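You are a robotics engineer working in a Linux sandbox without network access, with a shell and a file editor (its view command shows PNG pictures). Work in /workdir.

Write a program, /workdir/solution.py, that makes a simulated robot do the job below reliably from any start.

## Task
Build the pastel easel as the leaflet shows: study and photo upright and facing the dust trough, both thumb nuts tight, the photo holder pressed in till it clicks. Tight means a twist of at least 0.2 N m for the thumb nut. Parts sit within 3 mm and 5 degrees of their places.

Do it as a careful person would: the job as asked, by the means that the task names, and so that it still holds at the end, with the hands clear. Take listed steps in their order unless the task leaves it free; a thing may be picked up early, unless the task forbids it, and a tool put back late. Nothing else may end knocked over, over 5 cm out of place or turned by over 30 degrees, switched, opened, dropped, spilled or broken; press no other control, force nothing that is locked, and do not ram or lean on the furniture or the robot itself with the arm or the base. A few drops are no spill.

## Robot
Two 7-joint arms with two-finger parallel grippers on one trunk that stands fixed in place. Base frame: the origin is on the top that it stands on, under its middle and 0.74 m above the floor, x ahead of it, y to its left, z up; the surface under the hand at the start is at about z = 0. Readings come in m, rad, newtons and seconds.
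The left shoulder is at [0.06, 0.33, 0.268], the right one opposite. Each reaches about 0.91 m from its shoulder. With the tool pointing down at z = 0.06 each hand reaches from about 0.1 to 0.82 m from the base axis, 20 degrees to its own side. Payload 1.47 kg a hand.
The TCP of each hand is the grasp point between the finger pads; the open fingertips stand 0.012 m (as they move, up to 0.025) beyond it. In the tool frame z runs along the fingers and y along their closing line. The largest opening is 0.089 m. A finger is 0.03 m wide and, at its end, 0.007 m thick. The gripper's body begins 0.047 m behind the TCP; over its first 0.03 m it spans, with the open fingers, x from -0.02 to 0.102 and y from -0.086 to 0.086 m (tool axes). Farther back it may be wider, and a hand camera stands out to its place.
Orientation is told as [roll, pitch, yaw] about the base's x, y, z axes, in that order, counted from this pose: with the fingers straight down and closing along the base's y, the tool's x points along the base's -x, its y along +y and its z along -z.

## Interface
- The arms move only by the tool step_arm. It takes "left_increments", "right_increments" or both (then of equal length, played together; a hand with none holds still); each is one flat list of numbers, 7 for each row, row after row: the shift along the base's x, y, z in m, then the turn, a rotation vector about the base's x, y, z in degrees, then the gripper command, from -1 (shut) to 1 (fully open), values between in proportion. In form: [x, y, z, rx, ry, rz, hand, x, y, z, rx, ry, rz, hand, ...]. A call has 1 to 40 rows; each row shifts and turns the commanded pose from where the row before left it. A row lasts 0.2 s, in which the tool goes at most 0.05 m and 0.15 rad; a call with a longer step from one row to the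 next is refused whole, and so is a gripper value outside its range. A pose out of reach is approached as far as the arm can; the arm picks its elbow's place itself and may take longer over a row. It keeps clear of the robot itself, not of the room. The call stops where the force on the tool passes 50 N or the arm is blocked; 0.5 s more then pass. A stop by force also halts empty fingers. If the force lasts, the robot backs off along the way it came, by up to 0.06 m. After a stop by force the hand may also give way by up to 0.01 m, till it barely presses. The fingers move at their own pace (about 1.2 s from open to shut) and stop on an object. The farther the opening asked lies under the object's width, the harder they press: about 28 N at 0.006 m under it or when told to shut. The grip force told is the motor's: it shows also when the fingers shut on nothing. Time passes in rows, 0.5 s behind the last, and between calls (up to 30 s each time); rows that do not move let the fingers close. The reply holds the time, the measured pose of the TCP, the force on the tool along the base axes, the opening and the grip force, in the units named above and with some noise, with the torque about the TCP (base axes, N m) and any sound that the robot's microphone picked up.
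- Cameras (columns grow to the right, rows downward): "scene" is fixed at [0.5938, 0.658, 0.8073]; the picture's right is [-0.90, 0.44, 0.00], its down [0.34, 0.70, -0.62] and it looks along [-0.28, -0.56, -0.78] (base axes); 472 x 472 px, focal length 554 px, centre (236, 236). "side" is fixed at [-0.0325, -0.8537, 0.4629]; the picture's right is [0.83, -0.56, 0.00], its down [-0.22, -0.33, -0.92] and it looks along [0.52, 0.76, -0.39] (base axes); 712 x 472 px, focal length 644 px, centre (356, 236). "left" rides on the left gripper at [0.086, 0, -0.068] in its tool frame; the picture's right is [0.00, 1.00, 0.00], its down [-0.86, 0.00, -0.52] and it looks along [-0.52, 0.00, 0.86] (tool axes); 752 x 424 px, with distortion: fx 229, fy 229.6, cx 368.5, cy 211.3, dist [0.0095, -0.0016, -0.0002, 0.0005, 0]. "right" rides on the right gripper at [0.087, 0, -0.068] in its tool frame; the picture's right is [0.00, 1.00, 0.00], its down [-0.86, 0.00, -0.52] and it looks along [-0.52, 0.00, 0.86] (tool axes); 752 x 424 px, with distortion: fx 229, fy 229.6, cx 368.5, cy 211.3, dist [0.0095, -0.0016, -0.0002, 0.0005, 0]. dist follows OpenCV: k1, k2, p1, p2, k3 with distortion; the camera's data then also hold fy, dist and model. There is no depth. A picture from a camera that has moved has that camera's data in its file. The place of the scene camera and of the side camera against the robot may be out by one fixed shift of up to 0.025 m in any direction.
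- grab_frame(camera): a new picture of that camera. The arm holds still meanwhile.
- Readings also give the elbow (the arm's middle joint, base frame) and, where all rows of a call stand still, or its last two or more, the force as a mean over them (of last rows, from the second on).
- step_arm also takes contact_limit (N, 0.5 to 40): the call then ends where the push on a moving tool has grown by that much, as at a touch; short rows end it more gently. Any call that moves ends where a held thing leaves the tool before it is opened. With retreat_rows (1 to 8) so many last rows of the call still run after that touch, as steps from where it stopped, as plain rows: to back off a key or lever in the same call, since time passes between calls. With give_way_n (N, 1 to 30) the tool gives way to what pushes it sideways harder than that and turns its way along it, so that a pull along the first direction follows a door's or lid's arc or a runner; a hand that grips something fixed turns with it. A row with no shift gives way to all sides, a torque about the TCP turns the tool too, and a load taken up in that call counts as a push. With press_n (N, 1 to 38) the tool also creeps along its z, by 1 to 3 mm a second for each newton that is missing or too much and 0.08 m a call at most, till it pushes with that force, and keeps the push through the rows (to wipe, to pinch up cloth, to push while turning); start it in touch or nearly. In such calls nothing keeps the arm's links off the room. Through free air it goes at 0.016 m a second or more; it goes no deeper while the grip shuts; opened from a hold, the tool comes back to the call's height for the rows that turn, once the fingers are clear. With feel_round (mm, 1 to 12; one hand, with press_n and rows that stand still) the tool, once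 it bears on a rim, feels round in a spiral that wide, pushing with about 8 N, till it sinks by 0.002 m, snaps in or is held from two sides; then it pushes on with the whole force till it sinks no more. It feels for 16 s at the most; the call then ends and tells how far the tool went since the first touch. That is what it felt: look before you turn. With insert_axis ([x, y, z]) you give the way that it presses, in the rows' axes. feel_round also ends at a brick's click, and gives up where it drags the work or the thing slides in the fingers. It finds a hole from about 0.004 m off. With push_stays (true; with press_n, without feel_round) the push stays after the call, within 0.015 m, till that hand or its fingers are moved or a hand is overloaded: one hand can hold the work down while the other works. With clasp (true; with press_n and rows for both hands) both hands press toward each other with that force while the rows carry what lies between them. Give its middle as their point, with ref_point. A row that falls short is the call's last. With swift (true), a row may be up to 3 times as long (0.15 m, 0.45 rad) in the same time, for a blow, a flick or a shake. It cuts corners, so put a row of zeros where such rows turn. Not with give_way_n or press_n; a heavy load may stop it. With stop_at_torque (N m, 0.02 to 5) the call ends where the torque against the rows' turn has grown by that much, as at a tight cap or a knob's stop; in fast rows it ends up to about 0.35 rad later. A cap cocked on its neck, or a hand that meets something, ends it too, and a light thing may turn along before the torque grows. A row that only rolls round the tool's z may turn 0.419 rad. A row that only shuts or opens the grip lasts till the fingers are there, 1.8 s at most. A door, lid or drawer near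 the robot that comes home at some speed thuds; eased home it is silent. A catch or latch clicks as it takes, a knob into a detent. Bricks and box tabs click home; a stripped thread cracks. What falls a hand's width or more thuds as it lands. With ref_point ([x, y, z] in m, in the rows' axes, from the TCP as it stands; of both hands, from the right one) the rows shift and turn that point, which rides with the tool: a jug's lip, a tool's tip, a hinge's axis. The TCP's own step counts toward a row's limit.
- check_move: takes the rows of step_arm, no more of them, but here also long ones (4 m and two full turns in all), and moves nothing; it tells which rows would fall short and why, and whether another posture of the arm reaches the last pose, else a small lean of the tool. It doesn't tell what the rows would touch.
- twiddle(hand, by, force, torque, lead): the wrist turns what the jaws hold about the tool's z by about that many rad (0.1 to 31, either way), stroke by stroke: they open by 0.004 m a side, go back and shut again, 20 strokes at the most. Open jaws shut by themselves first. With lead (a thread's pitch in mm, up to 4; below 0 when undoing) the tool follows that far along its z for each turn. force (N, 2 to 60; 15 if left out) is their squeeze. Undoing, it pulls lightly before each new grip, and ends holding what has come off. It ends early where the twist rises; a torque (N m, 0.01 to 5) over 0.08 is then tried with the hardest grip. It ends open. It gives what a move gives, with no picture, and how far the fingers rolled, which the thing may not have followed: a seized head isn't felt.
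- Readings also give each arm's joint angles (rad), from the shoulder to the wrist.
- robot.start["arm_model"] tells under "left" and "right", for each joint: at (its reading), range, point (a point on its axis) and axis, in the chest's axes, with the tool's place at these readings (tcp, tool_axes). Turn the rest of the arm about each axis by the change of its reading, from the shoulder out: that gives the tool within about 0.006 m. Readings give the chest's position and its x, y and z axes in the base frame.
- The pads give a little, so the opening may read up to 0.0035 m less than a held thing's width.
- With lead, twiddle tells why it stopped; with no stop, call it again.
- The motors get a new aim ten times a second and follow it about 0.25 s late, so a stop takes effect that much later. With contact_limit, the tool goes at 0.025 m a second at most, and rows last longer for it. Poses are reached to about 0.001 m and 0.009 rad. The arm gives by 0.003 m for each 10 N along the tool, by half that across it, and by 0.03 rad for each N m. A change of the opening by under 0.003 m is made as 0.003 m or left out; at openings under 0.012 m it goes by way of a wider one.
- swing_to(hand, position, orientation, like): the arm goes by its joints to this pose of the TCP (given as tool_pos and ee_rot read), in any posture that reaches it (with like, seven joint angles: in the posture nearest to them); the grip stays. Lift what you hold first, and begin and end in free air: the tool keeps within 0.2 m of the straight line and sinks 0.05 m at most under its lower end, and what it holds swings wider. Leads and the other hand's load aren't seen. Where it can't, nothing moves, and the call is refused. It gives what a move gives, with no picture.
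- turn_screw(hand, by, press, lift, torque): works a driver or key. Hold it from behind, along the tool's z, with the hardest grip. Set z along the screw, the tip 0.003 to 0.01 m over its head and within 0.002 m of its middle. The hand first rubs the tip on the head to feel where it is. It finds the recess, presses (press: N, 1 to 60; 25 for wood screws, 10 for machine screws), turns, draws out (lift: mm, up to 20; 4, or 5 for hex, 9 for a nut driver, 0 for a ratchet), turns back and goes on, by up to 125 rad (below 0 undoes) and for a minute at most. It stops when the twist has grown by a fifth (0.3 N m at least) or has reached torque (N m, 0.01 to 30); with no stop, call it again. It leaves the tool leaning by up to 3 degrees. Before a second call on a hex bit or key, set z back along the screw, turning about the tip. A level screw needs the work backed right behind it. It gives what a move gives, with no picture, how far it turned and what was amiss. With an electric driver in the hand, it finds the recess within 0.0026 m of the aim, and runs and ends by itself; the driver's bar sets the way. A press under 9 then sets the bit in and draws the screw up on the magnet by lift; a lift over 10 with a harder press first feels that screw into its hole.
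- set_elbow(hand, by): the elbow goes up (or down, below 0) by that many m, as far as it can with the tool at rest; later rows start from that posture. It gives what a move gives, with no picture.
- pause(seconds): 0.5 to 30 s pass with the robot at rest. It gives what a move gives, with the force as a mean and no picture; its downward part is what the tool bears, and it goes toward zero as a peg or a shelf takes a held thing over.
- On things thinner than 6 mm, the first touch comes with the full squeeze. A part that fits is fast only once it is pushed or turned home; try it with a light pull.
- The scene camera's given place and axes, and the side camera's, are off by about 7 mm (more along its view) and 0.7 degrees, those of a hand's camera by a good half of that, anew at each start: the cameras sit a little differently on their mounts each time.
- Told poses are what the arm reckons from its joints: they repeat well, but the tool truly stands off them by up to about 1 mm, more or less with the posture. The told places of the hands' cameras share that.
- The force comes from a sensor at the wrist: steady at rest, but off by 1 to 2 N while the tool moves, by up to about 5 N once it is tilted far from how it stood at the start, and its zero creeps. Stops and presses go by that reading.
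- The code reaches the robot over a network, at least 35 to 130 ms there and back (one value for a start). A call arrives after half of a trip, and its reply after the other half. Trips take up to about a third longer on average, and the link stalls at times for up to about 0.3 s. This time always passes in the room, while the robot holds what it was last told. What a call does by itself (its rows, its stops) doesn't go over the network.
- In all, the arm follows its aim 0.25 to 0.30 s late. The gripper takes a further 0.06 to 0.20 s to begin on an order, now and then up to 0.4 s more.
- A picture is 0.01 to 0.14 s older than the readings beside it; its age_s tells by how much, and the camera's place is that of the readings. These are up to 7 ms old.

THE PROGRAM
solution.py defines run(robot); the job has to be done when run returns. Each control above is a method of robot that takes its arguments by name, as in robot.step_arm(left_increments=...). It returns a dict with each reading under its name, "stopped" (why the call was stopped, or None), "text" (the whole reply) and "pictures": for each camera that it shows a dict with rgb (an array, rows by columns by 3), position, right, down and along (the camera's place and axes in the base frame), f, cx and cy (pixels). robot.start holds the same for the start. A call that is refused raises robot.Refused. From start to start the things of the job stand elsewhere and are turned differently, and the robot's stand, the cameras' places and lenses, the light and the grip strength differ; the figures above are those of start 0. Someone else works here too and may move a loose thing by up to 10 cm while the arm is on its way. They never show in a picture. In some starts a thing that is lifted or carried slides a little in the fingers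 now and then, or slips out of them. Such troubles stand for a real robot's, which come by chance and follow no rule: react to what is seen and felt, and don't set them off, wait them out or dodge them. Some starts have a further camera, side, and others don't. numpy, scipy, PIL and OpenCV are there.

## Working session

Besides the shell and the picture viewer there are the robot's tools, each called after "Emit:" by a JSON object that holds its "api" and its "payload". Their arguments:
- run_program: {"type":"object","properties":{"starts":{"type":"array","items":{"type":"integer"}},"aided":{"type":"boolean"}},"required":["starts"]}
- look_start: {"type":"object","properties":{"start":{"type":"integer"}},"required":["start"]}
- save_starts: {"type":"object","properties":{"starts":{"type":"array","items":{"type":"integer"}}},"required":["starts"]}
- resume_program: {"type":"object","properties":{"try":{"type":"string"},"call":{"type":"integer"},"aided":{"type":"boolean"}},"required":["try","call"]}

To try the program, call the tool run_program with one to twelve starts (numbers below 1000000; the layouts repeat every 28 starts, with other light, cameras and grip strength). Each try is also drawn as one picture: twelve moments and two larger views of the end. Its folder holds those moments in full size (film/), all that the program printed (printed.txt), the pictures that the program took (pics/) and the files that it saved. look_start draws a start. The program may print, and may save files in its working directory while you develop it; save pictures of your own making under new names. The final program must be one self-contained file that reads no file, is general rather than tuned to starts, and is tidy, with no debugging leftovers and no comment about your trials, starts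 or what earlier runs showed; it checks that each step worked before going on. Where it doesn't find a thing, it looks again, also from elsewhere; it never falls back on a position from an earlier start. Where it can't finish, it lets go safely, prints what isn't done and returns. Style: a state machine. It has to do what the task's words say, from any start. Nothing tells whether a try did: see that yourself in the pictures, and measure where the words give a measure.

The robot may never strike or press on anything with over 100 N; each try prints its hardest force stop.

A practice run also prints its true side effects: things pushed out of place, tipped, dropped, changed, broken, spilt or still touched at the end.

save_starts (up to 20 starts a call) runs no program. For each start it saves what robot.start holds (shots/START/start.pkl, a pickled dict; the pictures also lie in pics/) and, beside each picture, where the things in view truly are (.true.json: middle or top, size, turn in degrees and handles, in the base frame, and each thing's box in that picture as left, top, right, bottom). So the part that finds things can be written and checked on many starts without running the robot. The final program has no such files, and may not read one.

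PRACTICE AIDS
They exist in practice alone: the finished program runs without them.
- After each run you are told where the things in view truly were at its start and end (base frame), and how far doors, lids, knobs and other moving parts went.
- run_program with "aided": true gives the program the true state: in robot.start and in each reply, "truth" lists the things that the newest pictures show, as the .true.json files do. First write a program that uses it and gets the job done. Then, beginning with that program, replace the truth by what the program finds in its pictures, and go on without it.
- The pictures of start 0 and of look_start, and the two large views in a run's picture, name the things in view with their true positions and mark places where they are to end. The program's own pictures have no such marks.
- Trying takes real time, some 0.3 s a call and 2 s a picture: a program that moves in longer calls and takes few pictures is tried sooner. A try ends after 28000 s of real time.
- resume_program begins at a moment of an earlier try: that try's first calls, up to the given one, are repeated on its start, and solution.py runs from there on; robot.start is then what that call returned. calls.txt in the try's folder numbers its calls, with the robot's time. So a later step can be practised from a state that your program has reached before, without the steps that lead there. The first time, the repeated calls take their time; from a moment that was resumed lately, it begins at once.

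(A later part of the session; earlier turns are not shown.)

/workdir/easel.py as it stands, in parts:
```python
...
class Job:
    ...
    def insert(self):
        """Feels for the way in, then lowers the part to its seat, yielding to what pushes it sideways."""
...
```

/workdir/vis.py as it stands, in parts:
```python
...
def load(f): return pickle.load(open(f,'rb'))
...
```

View /workdir/start0/pics/000_scene.png

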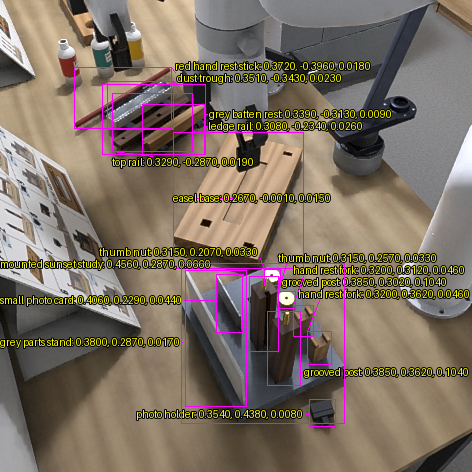

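Emit:
{"api": "run_program", "payload": {"starts": [10,11,18,24,26,2], "aided": true}}

```text
start 10: the program ran to its end; ended at 836 s after 335 calls; force stops 0; side effects: easel clip is still touched; picture: runs/015_start10/film.png
truly, at the start (base frame, m): easel base middle [0.244, 0.012, 0.015], turned -38.0 degrees; grooved post middle [0.348, 0.393, 0.104], turned -103.0 degrees; hand rest fork middle [0.285, 0.408, 0.046], turned -103.0 degrees; grooved post middle [0.335, 0.335, 0.104], turned 77.0 degrees; hand rest fork middle [0.274, 0.359, 0.046], turned -103.0 degrees; mounted sunset study middle [0.401, 0.305, 0.066], turned -103.0 degrees; ledge rail middle [0.387, -0.217, 0.026], turned -3.0 degrees; top rail middle [0.356, -0.293, 0.019], turned 9.0 degrees; small photo card middle [0.339, 0.259, 0.044], turned -103.0 degrees; dust trough middle [0.365, -0.352, 0.023], turned 9.0 degrees; red hand rest stick middle [0.373, -0.408, 0.018], turned 9.0 degrees; thumb nut middle [0.257, 0.306, 0.033], turned -103.0 degrees; thumb nut middle [0.246, 0.257, 0.033], turned -103.0 degrees; photo holder middle [0.515, 0.308, 0.008], turned 2.0 degrees; grey parts stand middle [0.327, 0.321, 0.017], turned -103.0 degrees; easel leaflet middle [0.641, 0.004, 0.133], turned -87.0 degrees
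truly, at the end (base frame, m): easel base middle [0.244, 0.012, 0.015], turned -38.0 degrees; grooved post middle [0.185, 0.102, 0.108], turned -40.0 degrees; hand rest fork middle [0.285, 0.408, 0.046], turned -103.0 degrees; grooved post middle [0.346, -0.022, 0.108], turned 140.0 degrees; hand rest fork middle [0.274, 0.359, 0.046], turned -103.0 degrees; mounted sunset study middle [0.266, 0.04, 0.118], turned -37.0 degrees; ledge rail middle [0.266, 0.04, 0.044], turned -38.0 degrees; top rail middle [0.265, 0.039, 0.187], turned 142.0 degrees; small photo card middle [0.34, 0.259, 0.044], turned -103.0 degrees; dust trough middle [0.365, -0.352, 0.023], turned 9.0 degrees; red hand rest stick middle [0.373, -0.409, 0.018], turned 9.0 degrees; thumb nut middle [0.346, -0.022, 0.201], turned 126.0 degrees; thumb nut middle [0.185, 0.102, 0.201], turned 173.0 degrees; photo holder middle [0.265, 0.042, 0.214], turned -38.0 degrees; small yellow bottle middle [0.3, -0.52, 0.056], turned -75.0 degrees; grey parts stand middle [0.327, 0.321, 0.017], turned -103.0 degrees

start 11: the program ran to its end; ended at 885 s after 376 calls; force stops 0; side effects: easel clip is still touched; picture: runs/015_start11/film.png
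truly, at the start (base frame, m): easel base middle [0.232, -0.045, 0.015], turned -3.0 degrees; grooved post middle [0.392, 0.293, 0.104], turned -72.0 degrees; hand rest fork middle [0.33, 0.273, 0.046], turned -72.0 degrees; grooved post middle [0.41, 0.235, 0.104], turned 108.0 degrees; hand rest fork middle [0.345, 0.225, 0.046], turned -72.0 degrees; mounted sunset study middle [0.482, 0.243, 0.066], turned -72.0 degrees; ledge rail middle [0.412, -0.233, 0.026], turned -28.0 degrees; top rail middle [0.385, -0.283, 0.019], turned -28.0 degrees; small photo card middle [0.452, 0.172, 0.044], turned -72.0 degrees; dust trough middle [0.357, -0.336, 0.023], turned -28.0 degrees; red hand rest stick middle [0.33, -0.386, 0.018], turned -28.0 degrees; thumb nut middle [0.357, 0.171, 0.033], turned -72.0 degrees; thumb nut middle [0.373, 0.124, 0.033], turned -72.0 degrees; photo holder middle [0.234, 0.219, 0.008], turned -27.0 degrees; grey batten rest middle [0.372, -0.308, 0.009], turned -118.0 degrees; grey parts stand middle [0.41, 0.22, 0.017], turned -72.0 degrees
truly, at the end (base frame, m): easel base middle [0.232, -0.045, 0.015], turned -3.0 degrees; grooved post middle [0.335, -0.016, 0.108], turned 175.0 degrees; hand rest fork middle [0.33, 0.273, 0.046], turned -72.0 degrees; grooved post middle [0.132, -0.005, 0.108], turned -5.0 degrees; hand rest fork middle [0.345, 0.225, 0.046], turned -72.0 degrees; mounted sunset study middle [0.233, -0.011, 0.118], turned -3.0 degrees; ledge rail middle [0.234, -0.01, 0.044], turned -3.0 degrees; top rail middle [0.234, -0.01, 0.187], turned -2.0 degrees; small photo card middle [0.452, 0.172, 0.044], turned -72.0 degrees; dust trough middle [0.357, -0.336, 0.023], turned -28.0 degrees; red hand rest stick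 middle [0.33, -0.386, 0.018], turned -28.0 degrees; thumb nut middle [0.132, -0.005, 0.201], turned 151.0 degrees; thumb nut middle [0.335, -0.016, 0.201], turned 172.0 degrees; photo holder middle [0.234, -0.013, 0.215], turned 177.0 degrees; small yellow bottle middle [0.3, -0.62, 0.056], turned -75.0 degrees; small teal bottle middle [0.38, -0.62, 0.056], turned -105.0 degrees

start 18: the program ran to its end; ended at 750 s after 276 calls; force stops 0; side effects: none; picture: runs/015_start18/film.png
truly, at the start (base frame, m): easel base middle [0.176, 0.05, 0.015], turned 85.0 degrees; grooved post middle [0.374, 0.436, 0.104], turned -97.0 degrees; hand rest fork middle [0.31, 0.444, 0.046], turned -97.0 degrees; grooved post middle [0.367, 0.376, 0.104], turned 83.0 degrees; hand rest fork middle [0.303, 0.394, 0.046], turned -97.0 degrees; mounted sunset study middle [0.435, 0.352, 0.066], turned -97.0 degrees; ledge rail middle [0.413, -0.068, 0.017], turned 76.0 degrees; top rail middle [0.36, -0.214, 0.019], turned -15.0 degrees; small photo card middle [0.378, 0.301, 0.044], turned -97.0 degrees; dust trough middle [0.345, -0.272, 0.023], turned -15.0 degrees; red hand rest stick middle [0.33, -0.327, 0.018], turned -15.0 degrees; thumb nut middle [0.292, 0.34, 0.033], turned -97.0 degrees; thumb nut middle [0.285, 0.291, 0.033], turned -97.0 degrees; photo holder middle [0.171, 0.394, 0.008], turned -164.0 degrees; grey parts stand middle [0.36, 0.362, 0.017], turned -97.0 degrees; easel leaflet middle [0.599, 0.063, 0.133], turned -89.0 degrees
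truly, at the end (base frame, m): easel base middle [0.176, 0.05, 0.015], turned 85.0 degrees; grooved post middle [0.131, -0.047, 0.108], turned 83.0 degrees; hand rest fork middle [0.31, 0.444, 0.046], turned -97.0 degrees; grooved post middle [0.15, 0.155, 0.108], turned -97.0 degrees; hand rest fork middle [0.304, 0.394, 0.046], turned -97.0 degrees; mounted sunset study middle [0.141, 0.054, 0.118], turned 85.0 degrees; ledge rail middle [0.141, 0.054, 0.044], turned 85.0 degrees; top rail middle [0.14, 0.054, 0.187], turned -95.0 degrees; small photo card middle [0.378, 0.301, 0.044], turned -97.0 degrees; dust trough middle [0.345, -0.272, 0.023], turned -15.0 degrees; red hand rest stick middle [0.33, -0.327, 0.018], turned -15.0 degrees; thumb nut middle [0.15, 0.155, 0.201], turned -117.0 degrees; thumb nut middle [0.131, -0.047, 0.201], turned 83.0 degrees; photo holder middle [0.171, 0.394, 0.008], turned -164.0 degrees; grey parts stand middle [0.361, 0.362, 0.017], turned -97.0 degrees; small yellow bottle middle [0.25, -0.47, 0.056], turned -75.0 degrees

start 24: the program ran to its end; ended at 203 s after 139 calls; force stops 0; side effects: easel ledge is still touched; picture: runs/015_start24/film.png
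truly, at the start (base frame, m): easel base middle [0.255, 0.095, 0.015], turned -166.0 degrees; grooved post middle [0.325, 0.455, 0.104], turned -87.0 degrees; hand rest fork middle [0.26, 0.451, 0.046], turned -87.0 degrees; grooved post middle [0.329, 0.395, 0.104], turned 93.0 degrees; hand rest fork middle [0.263, 0.401, 0.046], turned -87.0 degrees; mounted sunset study middle [0.4, 0.384, 0.066], turned -87.0 degrees; ledge rail middle [0.333, -0.13, 0.026], turned -172.0 degrees; top rail middle [0.458, 0.131, 0.007], turned -87.0 degrees; small photo card middle [0.353, 0.323, 0.044], turned -87.0 degrees; dust trough middle [0.365, -0.247, 0.023], turned 7.0 degrees; red hand rest stick middle [0.371, -0.304, 0.018], turned 7.0 degrees; thumb nut middle [0.261, 0.346, 0.033], turned -87.0 degrees; thumb nut middle [0.264, 0.296, 0.033], turned -87.0 degrees; photo holder middle [0.19, 0.422, 0.008], turned -35.0 degrees; grey parts stand middle [0.324, 0.38, 0.017], turned -87.0 degrees; easel leaflet middle [0.593, 0.1, 0.133], turned -90.0 degrees
truly, at the end (base frame, m): easel base middle [0.255, 0.095, 0.015], turned -166.0 degrees; grooved post middle [0.363, 0.087, 0.108], turned -166.0 degrees; hand rest fork middle [0.26, 0.451, 0.046], turned -87.0 degrees; grooved post middle [0.164, 0.036, 0.108], turned 14.0 degrees; hand rest fork middle [0.263, 0.401, 0.046], turned -87.0 degrees; mounted sunset study middle [0.4, 0.384, 0.066], turned -87.0 degrees; ledge rail middle [0.263, 0.061, 0.048], turned -165.0 degrees; top rail middle [0.458, 0.131, 0.007], turned -87.0 degrees; small photo card middle [0.353, 0.323, 0.044], turned -87.0 degrees; dust trough middle [0.365, -0.247, 0.023], turned 7.0 degrees; red hand rest stick middle [0.371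, -0.304, 0.018], turned 7.0 degrees; thumb nut middle [0.261, 0.346, 0.033], turned -87.0 degrees; thumb nut middle [0.264, 0.296, 0.033], turned -87.0 degrees; photo holder middle [0.19, 0.422, 0.008], turned -35.0 degrees; grey batten rest middle [0.361, -0.215, 0.009], turned -83.0 degrees; grey parts stand middle [0.324, 0.38, 0.017], turned -87.0 degrees

start 26: the program ran to its end; ended at 68 s after 39 calls; force stops 0; side effects: none; picture: runs/015_start26/film.png
truly, at the start (base frame, m): easel base middle [0.327, 0.215, 0.015], turned 163.0 degrees; grooved post middle [0.391, 0.604, 0.104], turned -82.0 degrees; hand rest fork middle [0.326, 0.595, 0.046], turned -82.0 degrees; grooved post middle [0.399, 0.545, 0.104], turned 98.0 degrees; hand rest fork middle [0.334, 0.545, 0.046], turned -82.0 degrees; mounted sunset study middle [0.471, 0.54, 0.066], turned -82.0 degrees; ledge rail middle [0.301, 0.013, 0.026], turned 153.0 degrees; top rail middle [0.293, -0.051, 0.019], turned -27.0 degrees; small photo card middle [0.43, 0.476, 0.044], turned -82.0 degrees; dust trough middle [0.266, -0.105, 0.023], turned -27.0 degrees; red hand rest stick middle [0.241, -0.156, 0.018], turned -27.0 degrees; thumb nut middle [0.337, 0.49, 0.033], turned -82.0 degrees; thumb nut middle [0.344, 0.441, 0.033], turned -82.0 degrees; photo holder middle [0.291, 0.511, 0.008], turned -4.0 degrees; grey batten rest middle [0.281, -0.076, 0.009], turned -117.0 degrees; grey parts stand middle [0.397, 0.529, 0.017], turned -82.0 degrees
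truly, at the end (base frame, m): easel base middle [0.327, 0.215, 0.015], turned 163.0 degrees; grooved post middle [0.442, 0.53, 0.04], turned -162.0 degrees; hand rest fork middle [0.327, 0.595, 0.046], turned -82.0 degrees; grooved post middle [0.403, 0.549, 0.105], turned 97.0 degrees; hand rest fork middle [0.334, 0.545, 0.046], turned -82.0 degrees; mounted sunset study middle [0.473, 0.54, 0.066], turned -82.0 degrees; ledge rail middle [0.301, 0.013, 0.026], turned 153.0 degrees; top rail middle [0.293, -0.051, 0.019], turned -27.0 degrees; small photo card middle [0.429, 0.475, 0.044], turned -82.0 degrees; dust trough middle [0.266, -0.105, 0.023], turned -27.0 degrees; red hand rest stick middle [0.241, -0.156, 0.018], turned -27.0 degrees; thumb nut middle [0.337, 0.49, 0.033], turned -82.0 degrees; thumb nut middle [0.344, 0.441, 0.033], turned -82.0 degrees; photo holder middle [0.291, 0.511, 0.008], turned -4.0 degrees; grey parts stand middle [0.397, 0.529, 0.017], turned -82.0 degrees; red spray head middle [0.3, -0.395, 0.008], turned -90.0 degrees

start 2: the program ran to its end; ended at 815 s after 338 calls; force stops 0; side effects: easel clip is still touched; picture: runs/015_start2/film.png
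truly, at the start (base frame, m): easel base middle [0.301, 0.108, 0.015], turned -17.0 degrees; grooved post middle [0.289, 0.429, 0.104], turned -91.0 degrees; hand rest fork middle [0.224, 0.43, 0.046], turned -91.0 degrees; grooved post middle [0.287, 0.369, 0.104], turned 89.0 degrees; hand rest fork middle [0.223, 0.381, 0.046], turned -91.0 degrees; mounted sunset study middle [0.357, 0.352, 0.066], turned -91.0 degrees; ledge rail middle [0.377, -0.079, 0.026], turned 5.0 degrees; top rail middle [0.381, -0.135, 0.019], turned 5.0 degrees; small photo card middle [0.306, 0.295, 0.044], turned -91.0 degrees; dust trough middle [0.386, -0.195, 0.023], turned 5.0 degrees; red hand rest stick middle [0.391, -0.252, 0.018], turned 5.0 degrees; thumb nut middle [0.216, 0.326, 0.033], turned -91.0 degrees; thumb nut middle [0.215, 0.276, 0.033], turned -91.0 degrees; photo holder middle [0.38, 0.534, 0.008], turned -87.0 degrees; grey batten rest middle [0.384, -0.163, 0.009], turned -85.0 degrees; easel leaflet middle [0.619, 0.205, 0.133], turned -96.0 degrees
truly, at the end (base frame, m): easel base middle [0.301, 0.108, 0.015], turned -18.0 degrees; grooved post middle [0.408, 0.111, 0.108], turned 161.0 degrees; hand rest fork middle [0.224, 0.431, 0.046], turned -91.0 degrees; grooved post middle [0.214, 0.172, 0.108], turned -19.0 degrees; hand rest fork middle [0.223, 0.381, 0.046], turned -91.0 degrees; mounted sunset study middle [0.312, 0.142, 0.118], turned -17.0 degrees; ledge rail middle [0.311, 0.142, 0.044], turned 163.0 degrees; top rail middle [0.312, 0.142, 0.187], turned -17.0 degrees; small photo card middle [0.306, 0.295, 0.044], turned -91.0 degrees; dust trough middle [0.386, -0.195, 0.023], turned 5.0 degrees; red hand rest stick middle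 [0.391, -0.252, 0.018], turned 5.0 degrees; thumb nut middle [0.408, 0.111, 0.201], turned 98.0 degrees; thumb nut middle [0.215, 0.172, 0.201], turned -155.0 degrees; photo holder middle [0.313, 0.139, 0.214], turned 164.0 degrees; grey parts stand middle [0.282, 0.354, 0.017], turned -91.0 degrees; easel leaflet middle [0.619, 0.205, 0.133], turned -96.0 degrees
```

```bash
cd /workdir && ./lg 015 26 | tail -40; echo ------; ./lg 015 24 "INSERT ledge" | tail -50
```

```text
[0] == SURVEY post 1 call 0
[16]   fit 1 
       base    sup 0.89 n 751 off [ 0.7 -0.4 -0.  -0.  -0.   0.2] err [-0.8 -0.1 -0. ] yaw 0.2 tilt 0.0/0
[46]   fit 2 
       base    sup 0.92 n 759 off [-1.8  1.9 -0.   0.   0.   0.4] err [-1.9 -0.4 -0. ] yaw 0.6 tilt 0.0/0
[46] == PLAN post 1 call 24
[48] plan post 1 0.19 left 0 0
[48] == APPROACH post 1 call 25
[58]   fit 3 
       post 1  sup 0.87 n 211 off [ 0.4 -0.6  0.2  0.1 -0.1  1.1] err [-0.5  0.1  0.2] yaw 1.1 tilt 0.1/0
[58] == GRASP post 1 call 31
[64] shut 0.028 [0.  0.2 0.2] 27.8
[66] lift None 0.028 [ 0.2  0.  -0.9]
[66] == AIM post 1 call 37
[66]    STOPPED stopped in row 5 (left hand): the held thing left the tool; the commanded pose is now the measured one
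[68] SETBACK AIM the post 1 has left the fingers
[68] == RECOVER post 1 call 39
------
[163] == INSERT ledge call 107
[165]    aim 0.0 0.0 [  0.1  -0.3 153.3] [ 0.   0.2 -0. ] [-0.1 -0.3 -0.8] [0.05 0.02 0.01] 0.022
[167]    free [  0.4   0.2 142.7] [ 0.   0.2 -0. ] [ 0.  -0.3 -0.5] [ 0.05  0.03 -0.01] 0.022
[170]    free [  0.    0.4 104.2] [ 0.1  0.2 -0. ] [ 0.2  0.  -0.6] [ 0.    0.06 -0.01] 0.022
[171]     push [0.03 0.03 0.  ]
[174]    free [-0.1  0.5 65. ] [ 0.1  0.2 -0.2] [ 0.2 -0.2 -0.9] [ 0.03  0.05 -0.02] 0.022
[176]     push [ 0.03  -0.015  0.   ]
[179]    free [-0.   0.2 26.2] [-0.1  0.2 -0. ] [-0.1 -0.3 -0.6] [0.04 0.09 0.  ] 0.022
[180]     push [-0.015 -0.03   0.   ]
[183]    touch [ 0.7  0.3 10.6] [ 0.1 -0.3  0.2] [-1.6 -1.3 -0.3] [-0.01  0.05 -0.11] 0.022
[183]     push [-0.666 -0.444  0.   ]
[185]    free [1.  0.2 5.5] [ 0.1 -0.1  0.2] [-0.4 -0.8 -0.4] [ 0.06  0.02 -0.05] 0.022
[186]     push [-0.015 -0.09   0.   ]
[188]    touch [1.  0.1 4.4] [-0.1  0.2  0.1] [-0.6 -0.9  0.5] [ 0.07 -0.06 -0.07] 0.022
[188]     push [-0.512 -0.615  0.   ]
[190]    free [1.5 0.2 4.8] [-0.1  0.1  0.1] [-0.6 -0.4 -0.5] [ 0.02 -0.03 -0.03] 0.022
[190]     push [-0.045 -0.015  0.   ]
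[192]    touch [1.1 0.2 4.1] [-0.1  0.2  0.1] [-1.  -0.7  0.2] [ 0.07 -0.11 -0.04] 0.022
[192]     push [-0.731 -0.325  0.   ]
[194]    free [2.3 0.7 5.4] [-0.1 -0.1  0.1] [ 0.1 -0.2 -0.8] [0.04 0.03 0.01] 0.022
[195]     push [0.045 0.03  0.   ]
[197]    touch [1.5 0.4 3.4] [-0.1  0.2  0.1] [-0.6 -0.5  0.6] [ 0.06 -0.12 -0.03] 0.022
[197]     push [-0.743 -0.297  0.   ]
[200]    touch [2.2 1.1 3.1] [-0.1  0.2  0. ] [ 0.2 -0.1 -0.1] [ 0.11 -0.1  -0.03] 0.022
[200]     push [0.666 0.444 0.   ]
[202]    touch [1.5 0.9 2.9] [-0.1  0.2  0. ] [-0.3 -0.3  1. ] [ 0.05 -0.1  -0.02] 0.022
[202]     push [-0.8  0.   0. ]
[203] SETBACK INSERT the ledge jams
[203] == RECOVER ledge call 139
```

```bash
cd /workdir && ./lg 015 10 "PLAN holder" | tail -90; echo; ./lg 015 18 "PLAN holder" | tail -40
```

```text
[731] == PLAN holder call 264
[731] plan holder 5.01 left 1 1
[731] == APPROACH holder call 264
[746]   fit 45 
       holder  sup 0.87 n 132 off [ 0.2  0.6 -0.2  0.3 -0.2  0.4] err [ 0.6 -0.2 -0.2] yaw 0.4 tilt 90.3/90
[746] == GRASP holder call 271
[760] shut 0.0319 [ 0.  -0.4  0.4] 28.0
[762] lift None 0.0319 [ 0.3  0.1 -0.2]
[762] == AIM holder call 278
[769]   fit 46 
      *holder  sup 0.86 n  34 off [-0.2 -0.   0.2 -0.  -0.   0. ] err [-0.2 -0.3  0.6] yaw 0.5 tilt 0.2/1 
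      *holder  sup 0.94 n  36 off [-1.6 -0.   1.9 -0.  -0.5  0. ] err [-2.4 -0.4  0.5] yaw 0.5 tilt 0.3/1
[769]   fit 47 
       base    sup 0.00 n   0 off [ 0.6 -0.1  1.1  0.  -0.3 -0.3] err [ 0.3 -1.8  0.6] yaw -0.1 tilt 0.4/0 
       post 1  sup 0.48 n  57 off [-0.   0.   0.  -0.2 -0.3  0.2] err [ 0.7 -1.6  0.3] yaw -0.5 tilt 0.4/0 
       post 2  sup 0.64 n  58 off [-0.   0.   0.  -0.1 -0.1 -0.8] err [-0.9 -1.7  1.2] yaw 1.1 tilt 0.4/0 
       ledge   sup 0.00 n   0 off [0. 0. 0. 0. 0. 0.] err [-0.9 -2.4  0.5] yaw -0.5 tilt 0.8/0 
       study   sup 0.95 n   9 off [ 0.  0. -0. -0.  0.  0.] err [-1.4 -1.   0.9] yaw -1.2 tilt 0.6/0 
       rail    sup 0.84 n 139 off [ 0.1  0.2 -0.2  0.   0.   0.1] err [ 0.1 -0.3  0.7] yaw -0.1 tilt 0.9/0 
       nut 1   sup 0.79 n  54 off [-0.3 -0.1  0.1  0.  -0.   0. ] err [-3.8 -2.6  0.3] yaw 14.6 tilt 0.8/0 
       nut 2   sup 0.34 n  56 off [ 0.1 -0.   0.1 -0.   0.   0. ] err [-2.4 -3.  -0.8] yaw 16.5 tilt 0.1/0
[771]   fit 48 
      *holder  sup 0.87 n  34 off [-0.2 -0.1  0.2  0.  -0.   0. ] err [-0.3 -0.4  1.2] yaw -0.1 tilt 0.2/1 
      *holder  sup 0.94 n  36 off [-1.6 -0.1  1.9 -0.   0.1  0. ] err [-2.5 -0.5  1. ] yaw -0.1 tilt 0.3/1
[771]   fit 49 
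       base    sup 0.58 n   8 off [-0.1  0.3  0.2  0.  -0.1  0.4] err [ 0.7 -1.7  0.8] yaw 0.3 tilt 0.5/0 
       post 1  sup 0.66 n  63 off [-0.   0.  -0.  -0.1 -0.2  0.7] err [ 0.4 -0.6  0.3] yaw 0.6 tilt 0.3/0 
       post 2  sup 0.73 n  64 off [-0.   0.   0.  -0.1 -0.1 -0.9] err [-0.1 -1.3  1.6] yaw 0.6 tilt 0.5/0 
       ledge   sup 0.73 n  32 off [-0.1  0.2 -0.  -0.   0.1  0.2] err [-0.4 -2.   0.7] yaw 0.1 tilt 0.8/0 
       study   sup 0.96 n   7 off [ 0.   0.1 -0.  -0.  -0.  -0.1] err [-1.1 -0.4  1. ] yaw -0.9 tilt 0.6/0 
       rail    sup 0.88 n 144 off [-0.  -0.  -0.2  0.1  0.1  0. ] err [0.3 0.4 0.7] yaw 0.3 tilt 0.9/0 
       nut 1   sup 0.65 n  56 off [-0.1  0.1  0.2 -0.  -0.  -0. ] err [-3.  -2.   0.8] yaw 15.1 tilt 0.8/0 
       nut 2   sup 0.41 n  57 off [ 0.   0.2  0.1 -0.   0.   0. ] err [-3.1 -2.4 -0.7] yaw 16.9 tilt 0.2/0
[771] == INSERT holder call 284
[772]    aim 0.0 0.0 [-0.6 -0.1 14.3] [0.2 0.1 0.1] [-1.6  0.  -0.2] [ 0.   -0.18  0.19] 0.0319
[774]    touch [-0.3 -0.  10.1] [0.2 0.1 0.1] [-1.8 -0.2 -0.1] [ 0.02 -0.14  0.16] 0.0319
[776]    aim 0.0 1.3 [ 0.4  0.5 13.9] [ 0.2 -0.   0.2] [-1.6 -0.2 -0.1] [ 0.03 -0.17  0.17] 0.0319
[778]    touch [-0.3  0.6 10.1] [0.2 0.1 0.1] [-2.3  0.2  0.2] [ 0.04 -0.17  0.16] 0.0319
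[780]    aim 1.1 0.7 [ 1.2  0.6 14.2] [ 0.2 -0.   0.2] [-1.8  0.1  0.3] [ 0.02 -0.23  0.21] 0.0319
[782]    touch [ 1.5  0.7 11.1] [0.  0.1 0.1] [-1.8 -0.1  0.8] [ 0.01 -0.19  0.19] 0.0319
[784]    aim 1.1 -0.6 [ 1.5 -0.8 14.1] [0.2 0.1 0.1] [-1.8 -0.1  0.2] [ 0.03 -0.21  0.2 ] 0.0319
[786]    touch [ 2.  -0.7 11.2] [ 0.2 -0.   0.2] [-1.6 -0.2  0.5] [ 0.02 -0.2   0.19] 0.0319
[788]    aim 0.0 -1.3 [ 0.2 -0.9 14.4] [ 0.2 -0.   0.2] [-1.6 -0.1 -0.2] [ 0.01 -0.16  0.18] 0.0319
[790]    touch [-0.1 -0.8 10.3] [0.2 0.1 0.2] [-2.7  1.5  1.5] [ 0.05 -0.17  0.18] 0.0319
[792]    aim -1.1 -0.7 [-1.3 -1.1 14.7] [-0.1 -0.2  0.1] [-1.6 -0.1  0. ] [ 0.02 -0.18  0.18] 0.0319
[794]    touch [-0.2 -0.5 10.3] [-0.1 -0.3  0.2] [-0.7 -0.4 -0.2] [ 0.01 -0.21  0.19] 0.0319
[796]    aim -1.1 0.7 [-1.   0.5 14.5] [-0.1 -0.2  0. ] [-1.7 -0.3  0. ] [ 0.04 -0.2   0.18] 0.0319
[798]    touch [-0.6  0.3  9.4] [-0.2 -0.2  0. ] [-1.6 -0.7  0.4] [-0.02 -0.2   0.2 ] 0.0319
[800]    aim 0.0 2.6 [ 0.1  2.7 14.7] [-0.1 -0.2  0.1] [-1.6 -0.3 -0.2] [ 0.03 -0.18  0.18] 0.0319
[802]    touch [-0.   2.7 11.2] [-0.2 -0.2  0.1] [-1.7 -0.2  0.7] [ 0.04 -0.19  0.18] 0.0319
[804]    aim 1.5 2.1 [ 2.1  2.  14.2] [-0.1 -0.2  0. ] [-2.2  0.  -0.1] [ 0.   -0.25  0.24] 0.0319
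[806]    touch [ 2.2  1.9 11.3] [-0.2 -0.2  0.1] [-1.7  0.   0.6] [ 0.   -0.21  0.22] 0.0319
[808]    aim 2.5 0.8 [ 2.9  1.2 14.3] [-0.1 -0.2  0.1] [-1.5  0.1  0. ] [ 0.   -0.17  0.18] 0.0319
[809]    touch [ 2.4  0.9 11.1] [-0.2 -0.2  0.1] [-1.5  0.   0.8] [ 0.03 -0.19  0.18] 0.0319
[811]    aim 2.5 -0.8 [ 2.  -0.4 14.3] [0.2 0.2 0. ] [-1.7  0.1 -0.2] [-0.01 -0.19  0.19] 0.0319
[813]    touch [ 2.4 -0.1 11.2] [0.  0.2 0. ] [-1.8 -0.1  0.8] [ 0.02 -0.21  0.2 ] 0.0319
[815]    aim 1.5 -2.1 [ 1.8 -2.  13.7] [0.  0.2 0. ] [-1.6  0.   0. ] [ 0.01 -0.19  0.18] 0.0319
[817]    touch [ 1.8 -2.4 11.1] [0.  0.2 0. ] [-1.9 -0.1  0.7] [ 0.03 -0.2   0.18] 0.0319
[819]    aim 0.0 -2.6 [-0.3 -2.4 14.1] [0.2 0.2 0.1] [-1.8  0.   0. ] [ 0.01 -0.21  0.2 ] 0.0319
[820]    touch [-0.1 -2.2 11.1] [0.1 0.2 0. ] [-1.3 -0.2  1.4] [ 0.   -0.18  0.19] 0.0319
[822]    aim -1.5 -2.1 [-1.5 -2.7 14.2] [-0.2 -0.2  0.1] [-1.8  0.   0.2] [ 0.02 -0.21  0.2 ] 0.0319
[824]    touch [-1.1 -2.5 11. ] [-0.2 -0.2  0.1] [-1.6  0.1  0.8] [ 0.01 -0.19  0.19] 0.0319
[826]    aim -2.5 -0.8 [-3.  -1.4 14. ] [-0.2 -0.2  0.1] [-1.8 -0.2  0. ] [ 0.03 -0.21  0.19] 0.0319
[828]    touch [-2.4 -0.9 11.3] [-0.2 -0.2  0.1] [-2.  -0.1  0.7] [ 0.02 -0.21  0.2 ] 0.0319
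[830]    aim -2.5 0.8 [-2.7  0.4 14.1] [-0.2 -0.1  0. ] [-1.6  0.1  0. ] [ 0.   -0.19  0.19] 0.0319
[832]    touch [-2.6  0.1 11. ] [-0.2 -0.1  0. ] [-1.9  0.1  0.7] [ 0.02 -0.23  0.22] 0.0319
[834]    aim -1.5 2.1 [-1.5  1.9 14. ] [-0.2 -0.1  0. ] [-1.8  0.2  0.2] [ 0.   -0.22  0.21] 0.0319
[835]    touch [-1.2  2.  11.1] [-0.2 -0.1  0. ] [-1.6 -0.1  0.8] [ 0.01 -0.19  0.19] 0.0319
[836] SETBACK INSERT the holder does not go in
[836] == RECOVER holder call 335

[743] == PLAN holder call 272
[744] plan holder 0.96 left 1 0
[744] == APPROACH holder call 273
[750] SETBACK APPROACH no way to the pose
[750] == RECOVER holder call 276
```

```bash
cd /workdir && for s in 10 11 2 18 24 26; do echo $s; ls -l --time-style=full-iso runs/015_start$s/states | awk '{print $7,$9}' | sed -n '2p;$p'; done; ls runs/015_start26 runs/015_start26/film; for s in 10 11 2 18; do ./lg 015 $s "INSERT ledge" | sed -n '1,/RELEASE/p' | tail -5; done
```

```text
10
14:34:48.203255328 0000_SURVEY.pkl
15:04:04.877332038 0335_RECOVER.pkl
11
14:34:47.997142810 0000_SURVEY.pkl
15:06:03.678374351 0376_RECOVER.pkl
2
14:34:47.851584456 0000_SURVEY.pkl
15:03:53.418646302 0338_RECOVER.pkl
18
14:35:04.285327920 0000_SURVEY.pkl
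14:59:10.028016045 0276_RECOVER.pkl
24
14:35:03.823036550 0000_SURVEY.pkl
14:40:50.686397386 0139_RECOVER.pkl
26
14:34:47.800162059 0000_SURVEY.pkl
14:36:18.424558619 0039_RECOVER.pkl
runs/015_start26:
calls.txt
film
film.png
fits
log.txt
pics
printed.txt
solution.py
states

runs/015_start26/film:
00_0s.png
01_7s.png
02_12s.png
03_12s.png
04_25s.png
05_37s.png
06_46s.png
07_53s.png
08_59s.png
09_59s.png
10_64s.png
11_68s.png
[185]     push [ 0.    -0.015 -0.   ]
[187]    free [-0.  -0.1  4.7] [-0.1 -0.2 -0.2] [-0.2 -0.3 -1. ] [ 0.06 -0.02 -0.01] 0.022
[188]     push [ 0.015 -0.045 -0.   ]
[191]    touch [ 0.  -0.  -0.1] [-0.1 -0.  -0.2] [-0.6 -0.1 -0.2] [ 0.08 -0.04 -0.01] 0.022
[191] == RELEASE ledge call 120
[186]     push [ 0.    -0.015 -0.   ]
[188]    free [-0.1 -0.2  5.2] [ 0.2 -0.3 -0.1] [ 0.   0.1 -0.7] [-0.02  0.04  0.  ] 0.022
[190]     push [-0.015  0.015 -0.   ]
[193]    touch [-0.3  0.2  0.3] [ 0.2 -0.2  0. ] [ 0.2 -0.6  0.5] [0.05 0.1  0.02] 0.022
[193] == RELEASE ledge call 119
[173]     push [ 0.03  -0.045  0.   ]
[176]    free [-0.3 -0.1  5.5] [-0.  0. -0.] [-0.1  0.8 -0.7] [-0.09  0.01  0.  ] 0.022
[177]     push [-0.015  0.015  0.   ]
[180]    touch [ 0.2 -0.2  0.1] [-0.   0.1 -0. ] [0.2 0.1 0.1] [-0.06 -0.04  0.03] 0.022
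[180] == RELEASE ledge call 118
[197]     push [0.    0.045 0.   ]
[200]    free [ 0.3 -0.3  4.4] [ 0.1 -0.1 -0.1] [ 0.4 -0.2 -0.7] [0.   0.06 0.  ] 0.0221
[201]     push [0.   0.03 0.  ]
[204]    touch [0.1 0.5 0.2] [ 0.1 -0.2 -0.1] [ 0.5 -0.3 -0.1] [ 0.11  0.03 -0.02] 0.0221
[204] == RELEASE ledge call 122
```

View /workdir/runs/015_start26/film.png

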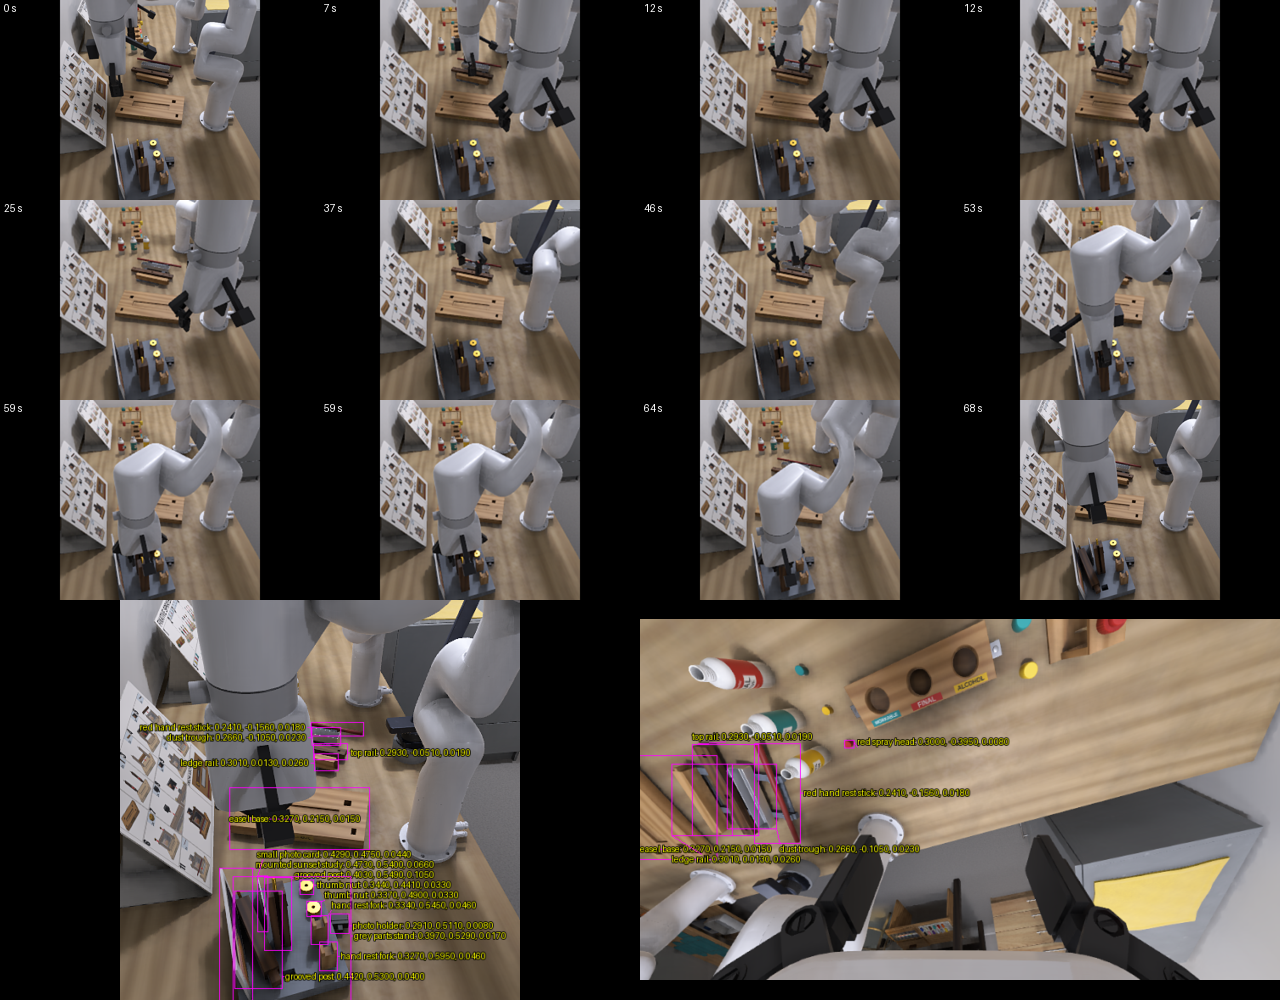

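```bash
cd /workdir && tail -8 runs/015_start26/calls.txt | cut -c1-400; python - <<'EOF'
import pickle,glob,sys
sys.path.insert(0,'/workdir')
from dev import *
for f in sorted(glob.glob('runs/015_start26/states/*'))[-2:]:
    d=pickle.load(open(f,'rb'));print(f,d['arms']['left'][4][:3,3],d['time'])
EOF
grep -h "HEARD\|STOPPED" runs/015_start*/log.txt | cut -c1-160 | sort | uniq -c | sort -rn | head -30; grep -h "CHECK [a-z]* *[0-9]* [0-9]" runs/015_start*/log.txt | grep -v ==
```

```text
32 57.9 s check_move
33 59.3 s step_arm
34 60.1 s step_arm
35 63.0 s step_arm
36 64.4 s step_arm
37 66.5 s step_arm
38 66.6 s check_move
39 68.3 s step_arm
runs/015_start26/states/0037_AIM.pkl [0.391 0.603 0.192] 66.5
runs/015_start26/states/0039_RECOVER.pkl [0.399 0.591 0.366] 68.3
      1 [754]    STOPPED the twist at the wrist rose to the torque asked for
      1 [703]    STOPPED the twist at the wrist rose to the torque asked for
      1 [690]    STOPPED the twist at the wrist rose to the torque asked for
      1 [681]    STOPPED the twist at the wrist rose to the torque asked for
      1 [66]    STOPPED stopped in row 5 (left hand): the held thing left the tool; the commanded pose is now the measured one
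      1 [558]    STOPPED the twist at the wrist rose to the torque asked for
      1 [480]    STOPPED the twist at the wrist rose to the torque asked for
      1 [476]    STOPPED the twist at the wrist rose to the torque asked for
      1 [450]    STOPPED the twist at the wrist rose to the torque asked for
[94] CHECK post 1 0.79 [-0.2 -0.1 -0. ] [-0.1 -0.2 -1.5]
[134] CHECK post 2 0.91 [-0.1 -0.  -0. ] [ 0.2 -0.2  1.2]
[199] CHECK ledge 0.85 [ 0.1  0.4 -0.2] [-0.1 -0.1 -0.1]
[258] CHECK study 0.89 [ 0.1 -0.6 -0. ] [-0.1  0.  -0.1]
[306] CHECK rail 0.8 [ 0.7 -0.6  0.5] [-0.1 -0.   0.2]
[516] CHECK nut 1 0.9 [-0.5 -0.2 -7. ] [-0.2 -0.3  1.5]
[731] CHECK nut 2 0.43 [ 1.3  1.4 -7.2] [-0.1 -0.1  5.3]
[91] CHECK post 1 0.85 [-0.2  0.1 -0. ] [ 0.2 -0.1  1. ]
[135] CHECK post 2 0.81 [-0.1  0.  -0. ] [-0.1 -0.3 -1.5]
[201] CHECK ledge 0.92 [ 0.6  0.  -0.3] [ 0.2  0.1 -0. ]
[326] CHECK study 0.96 [ 0.2 -0.4 -0.1] [ 0.4  0.1 -0. ]
[386] CHECK rail 0.78 [0.3 0.4 0.6] [ 0.3 -0.4  0. ]
[589] CHECK nut 1 0.75 [ 0.7 -0.1 -6.9] [-0.   0.1  1.7]
[785] CHECK nut 2 0.81 [-1.5 -0.2 -6.8] [0.1 0.  2.2]
[94] CHECK post 1 0.79 [-0.1  0.  -0. ] [-0.4 -0.2 -1.5]
[142] CHECK post 2 0.76 [-0.1 -0.  -0. ] [ 0.1 -0.2  0.6]
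[212] CHECK ledge 0.9 [ 0.5 -0.3 -0.4] [-0.1  0.   0.1]
[280] CHECK study 0.94 [ 0.7 -0.5 -0. ] [0.1 0.  0.1]
[338] CHECK rail 0.78 [-0.3  0.1  0.3] [ 0.1 -0.1  0.3]
[527] CHECK nut 1 0.62 [-0.4 -0.5 -6.9] [ 0.1 -0.1  3.5]
[743] CHECK nut 2 0.9 [ 0.2 -0.8 -7. ] [-0.1  0.1  4.7]
[84] CHECK post 1 0.84 [-0.2  0.1 -0. ] [ 0.2 -0.2  1.1]
[123] CHECK post 2 0.85 [-0.2 -0.  -0. ] [-0.2 -0.2 -0.9]
[188] CHECK ledge 0.85 [-0.4 -0.9 -0.2] [-0.   0.   0.1]
[248] CHECK study 0.92 [-0.6 -1.   0. ] [-0.   0.   0.1]
[309] CHECK rail 0.83 [ 0.3 -0.3  0.8] [0.1 0.  0. ]
[519] CHECK nut 1 0.87 [-0.  -0.6 -6.9] [ 0.1 -0.2  1.2]
[720] CHECK nut 2 0.76 [ 0.3 -0.3 -6.9] [ 0.2 -0.1  4.4]
[88] CHECK post 1 0.82 [-0.1  0.2 -0. ] [-0.3  0.   0.3]
[131] CHECK post 2 0.82 [-0.1  0.  -0. ] [-0.1 -0.3 -0.6]
```

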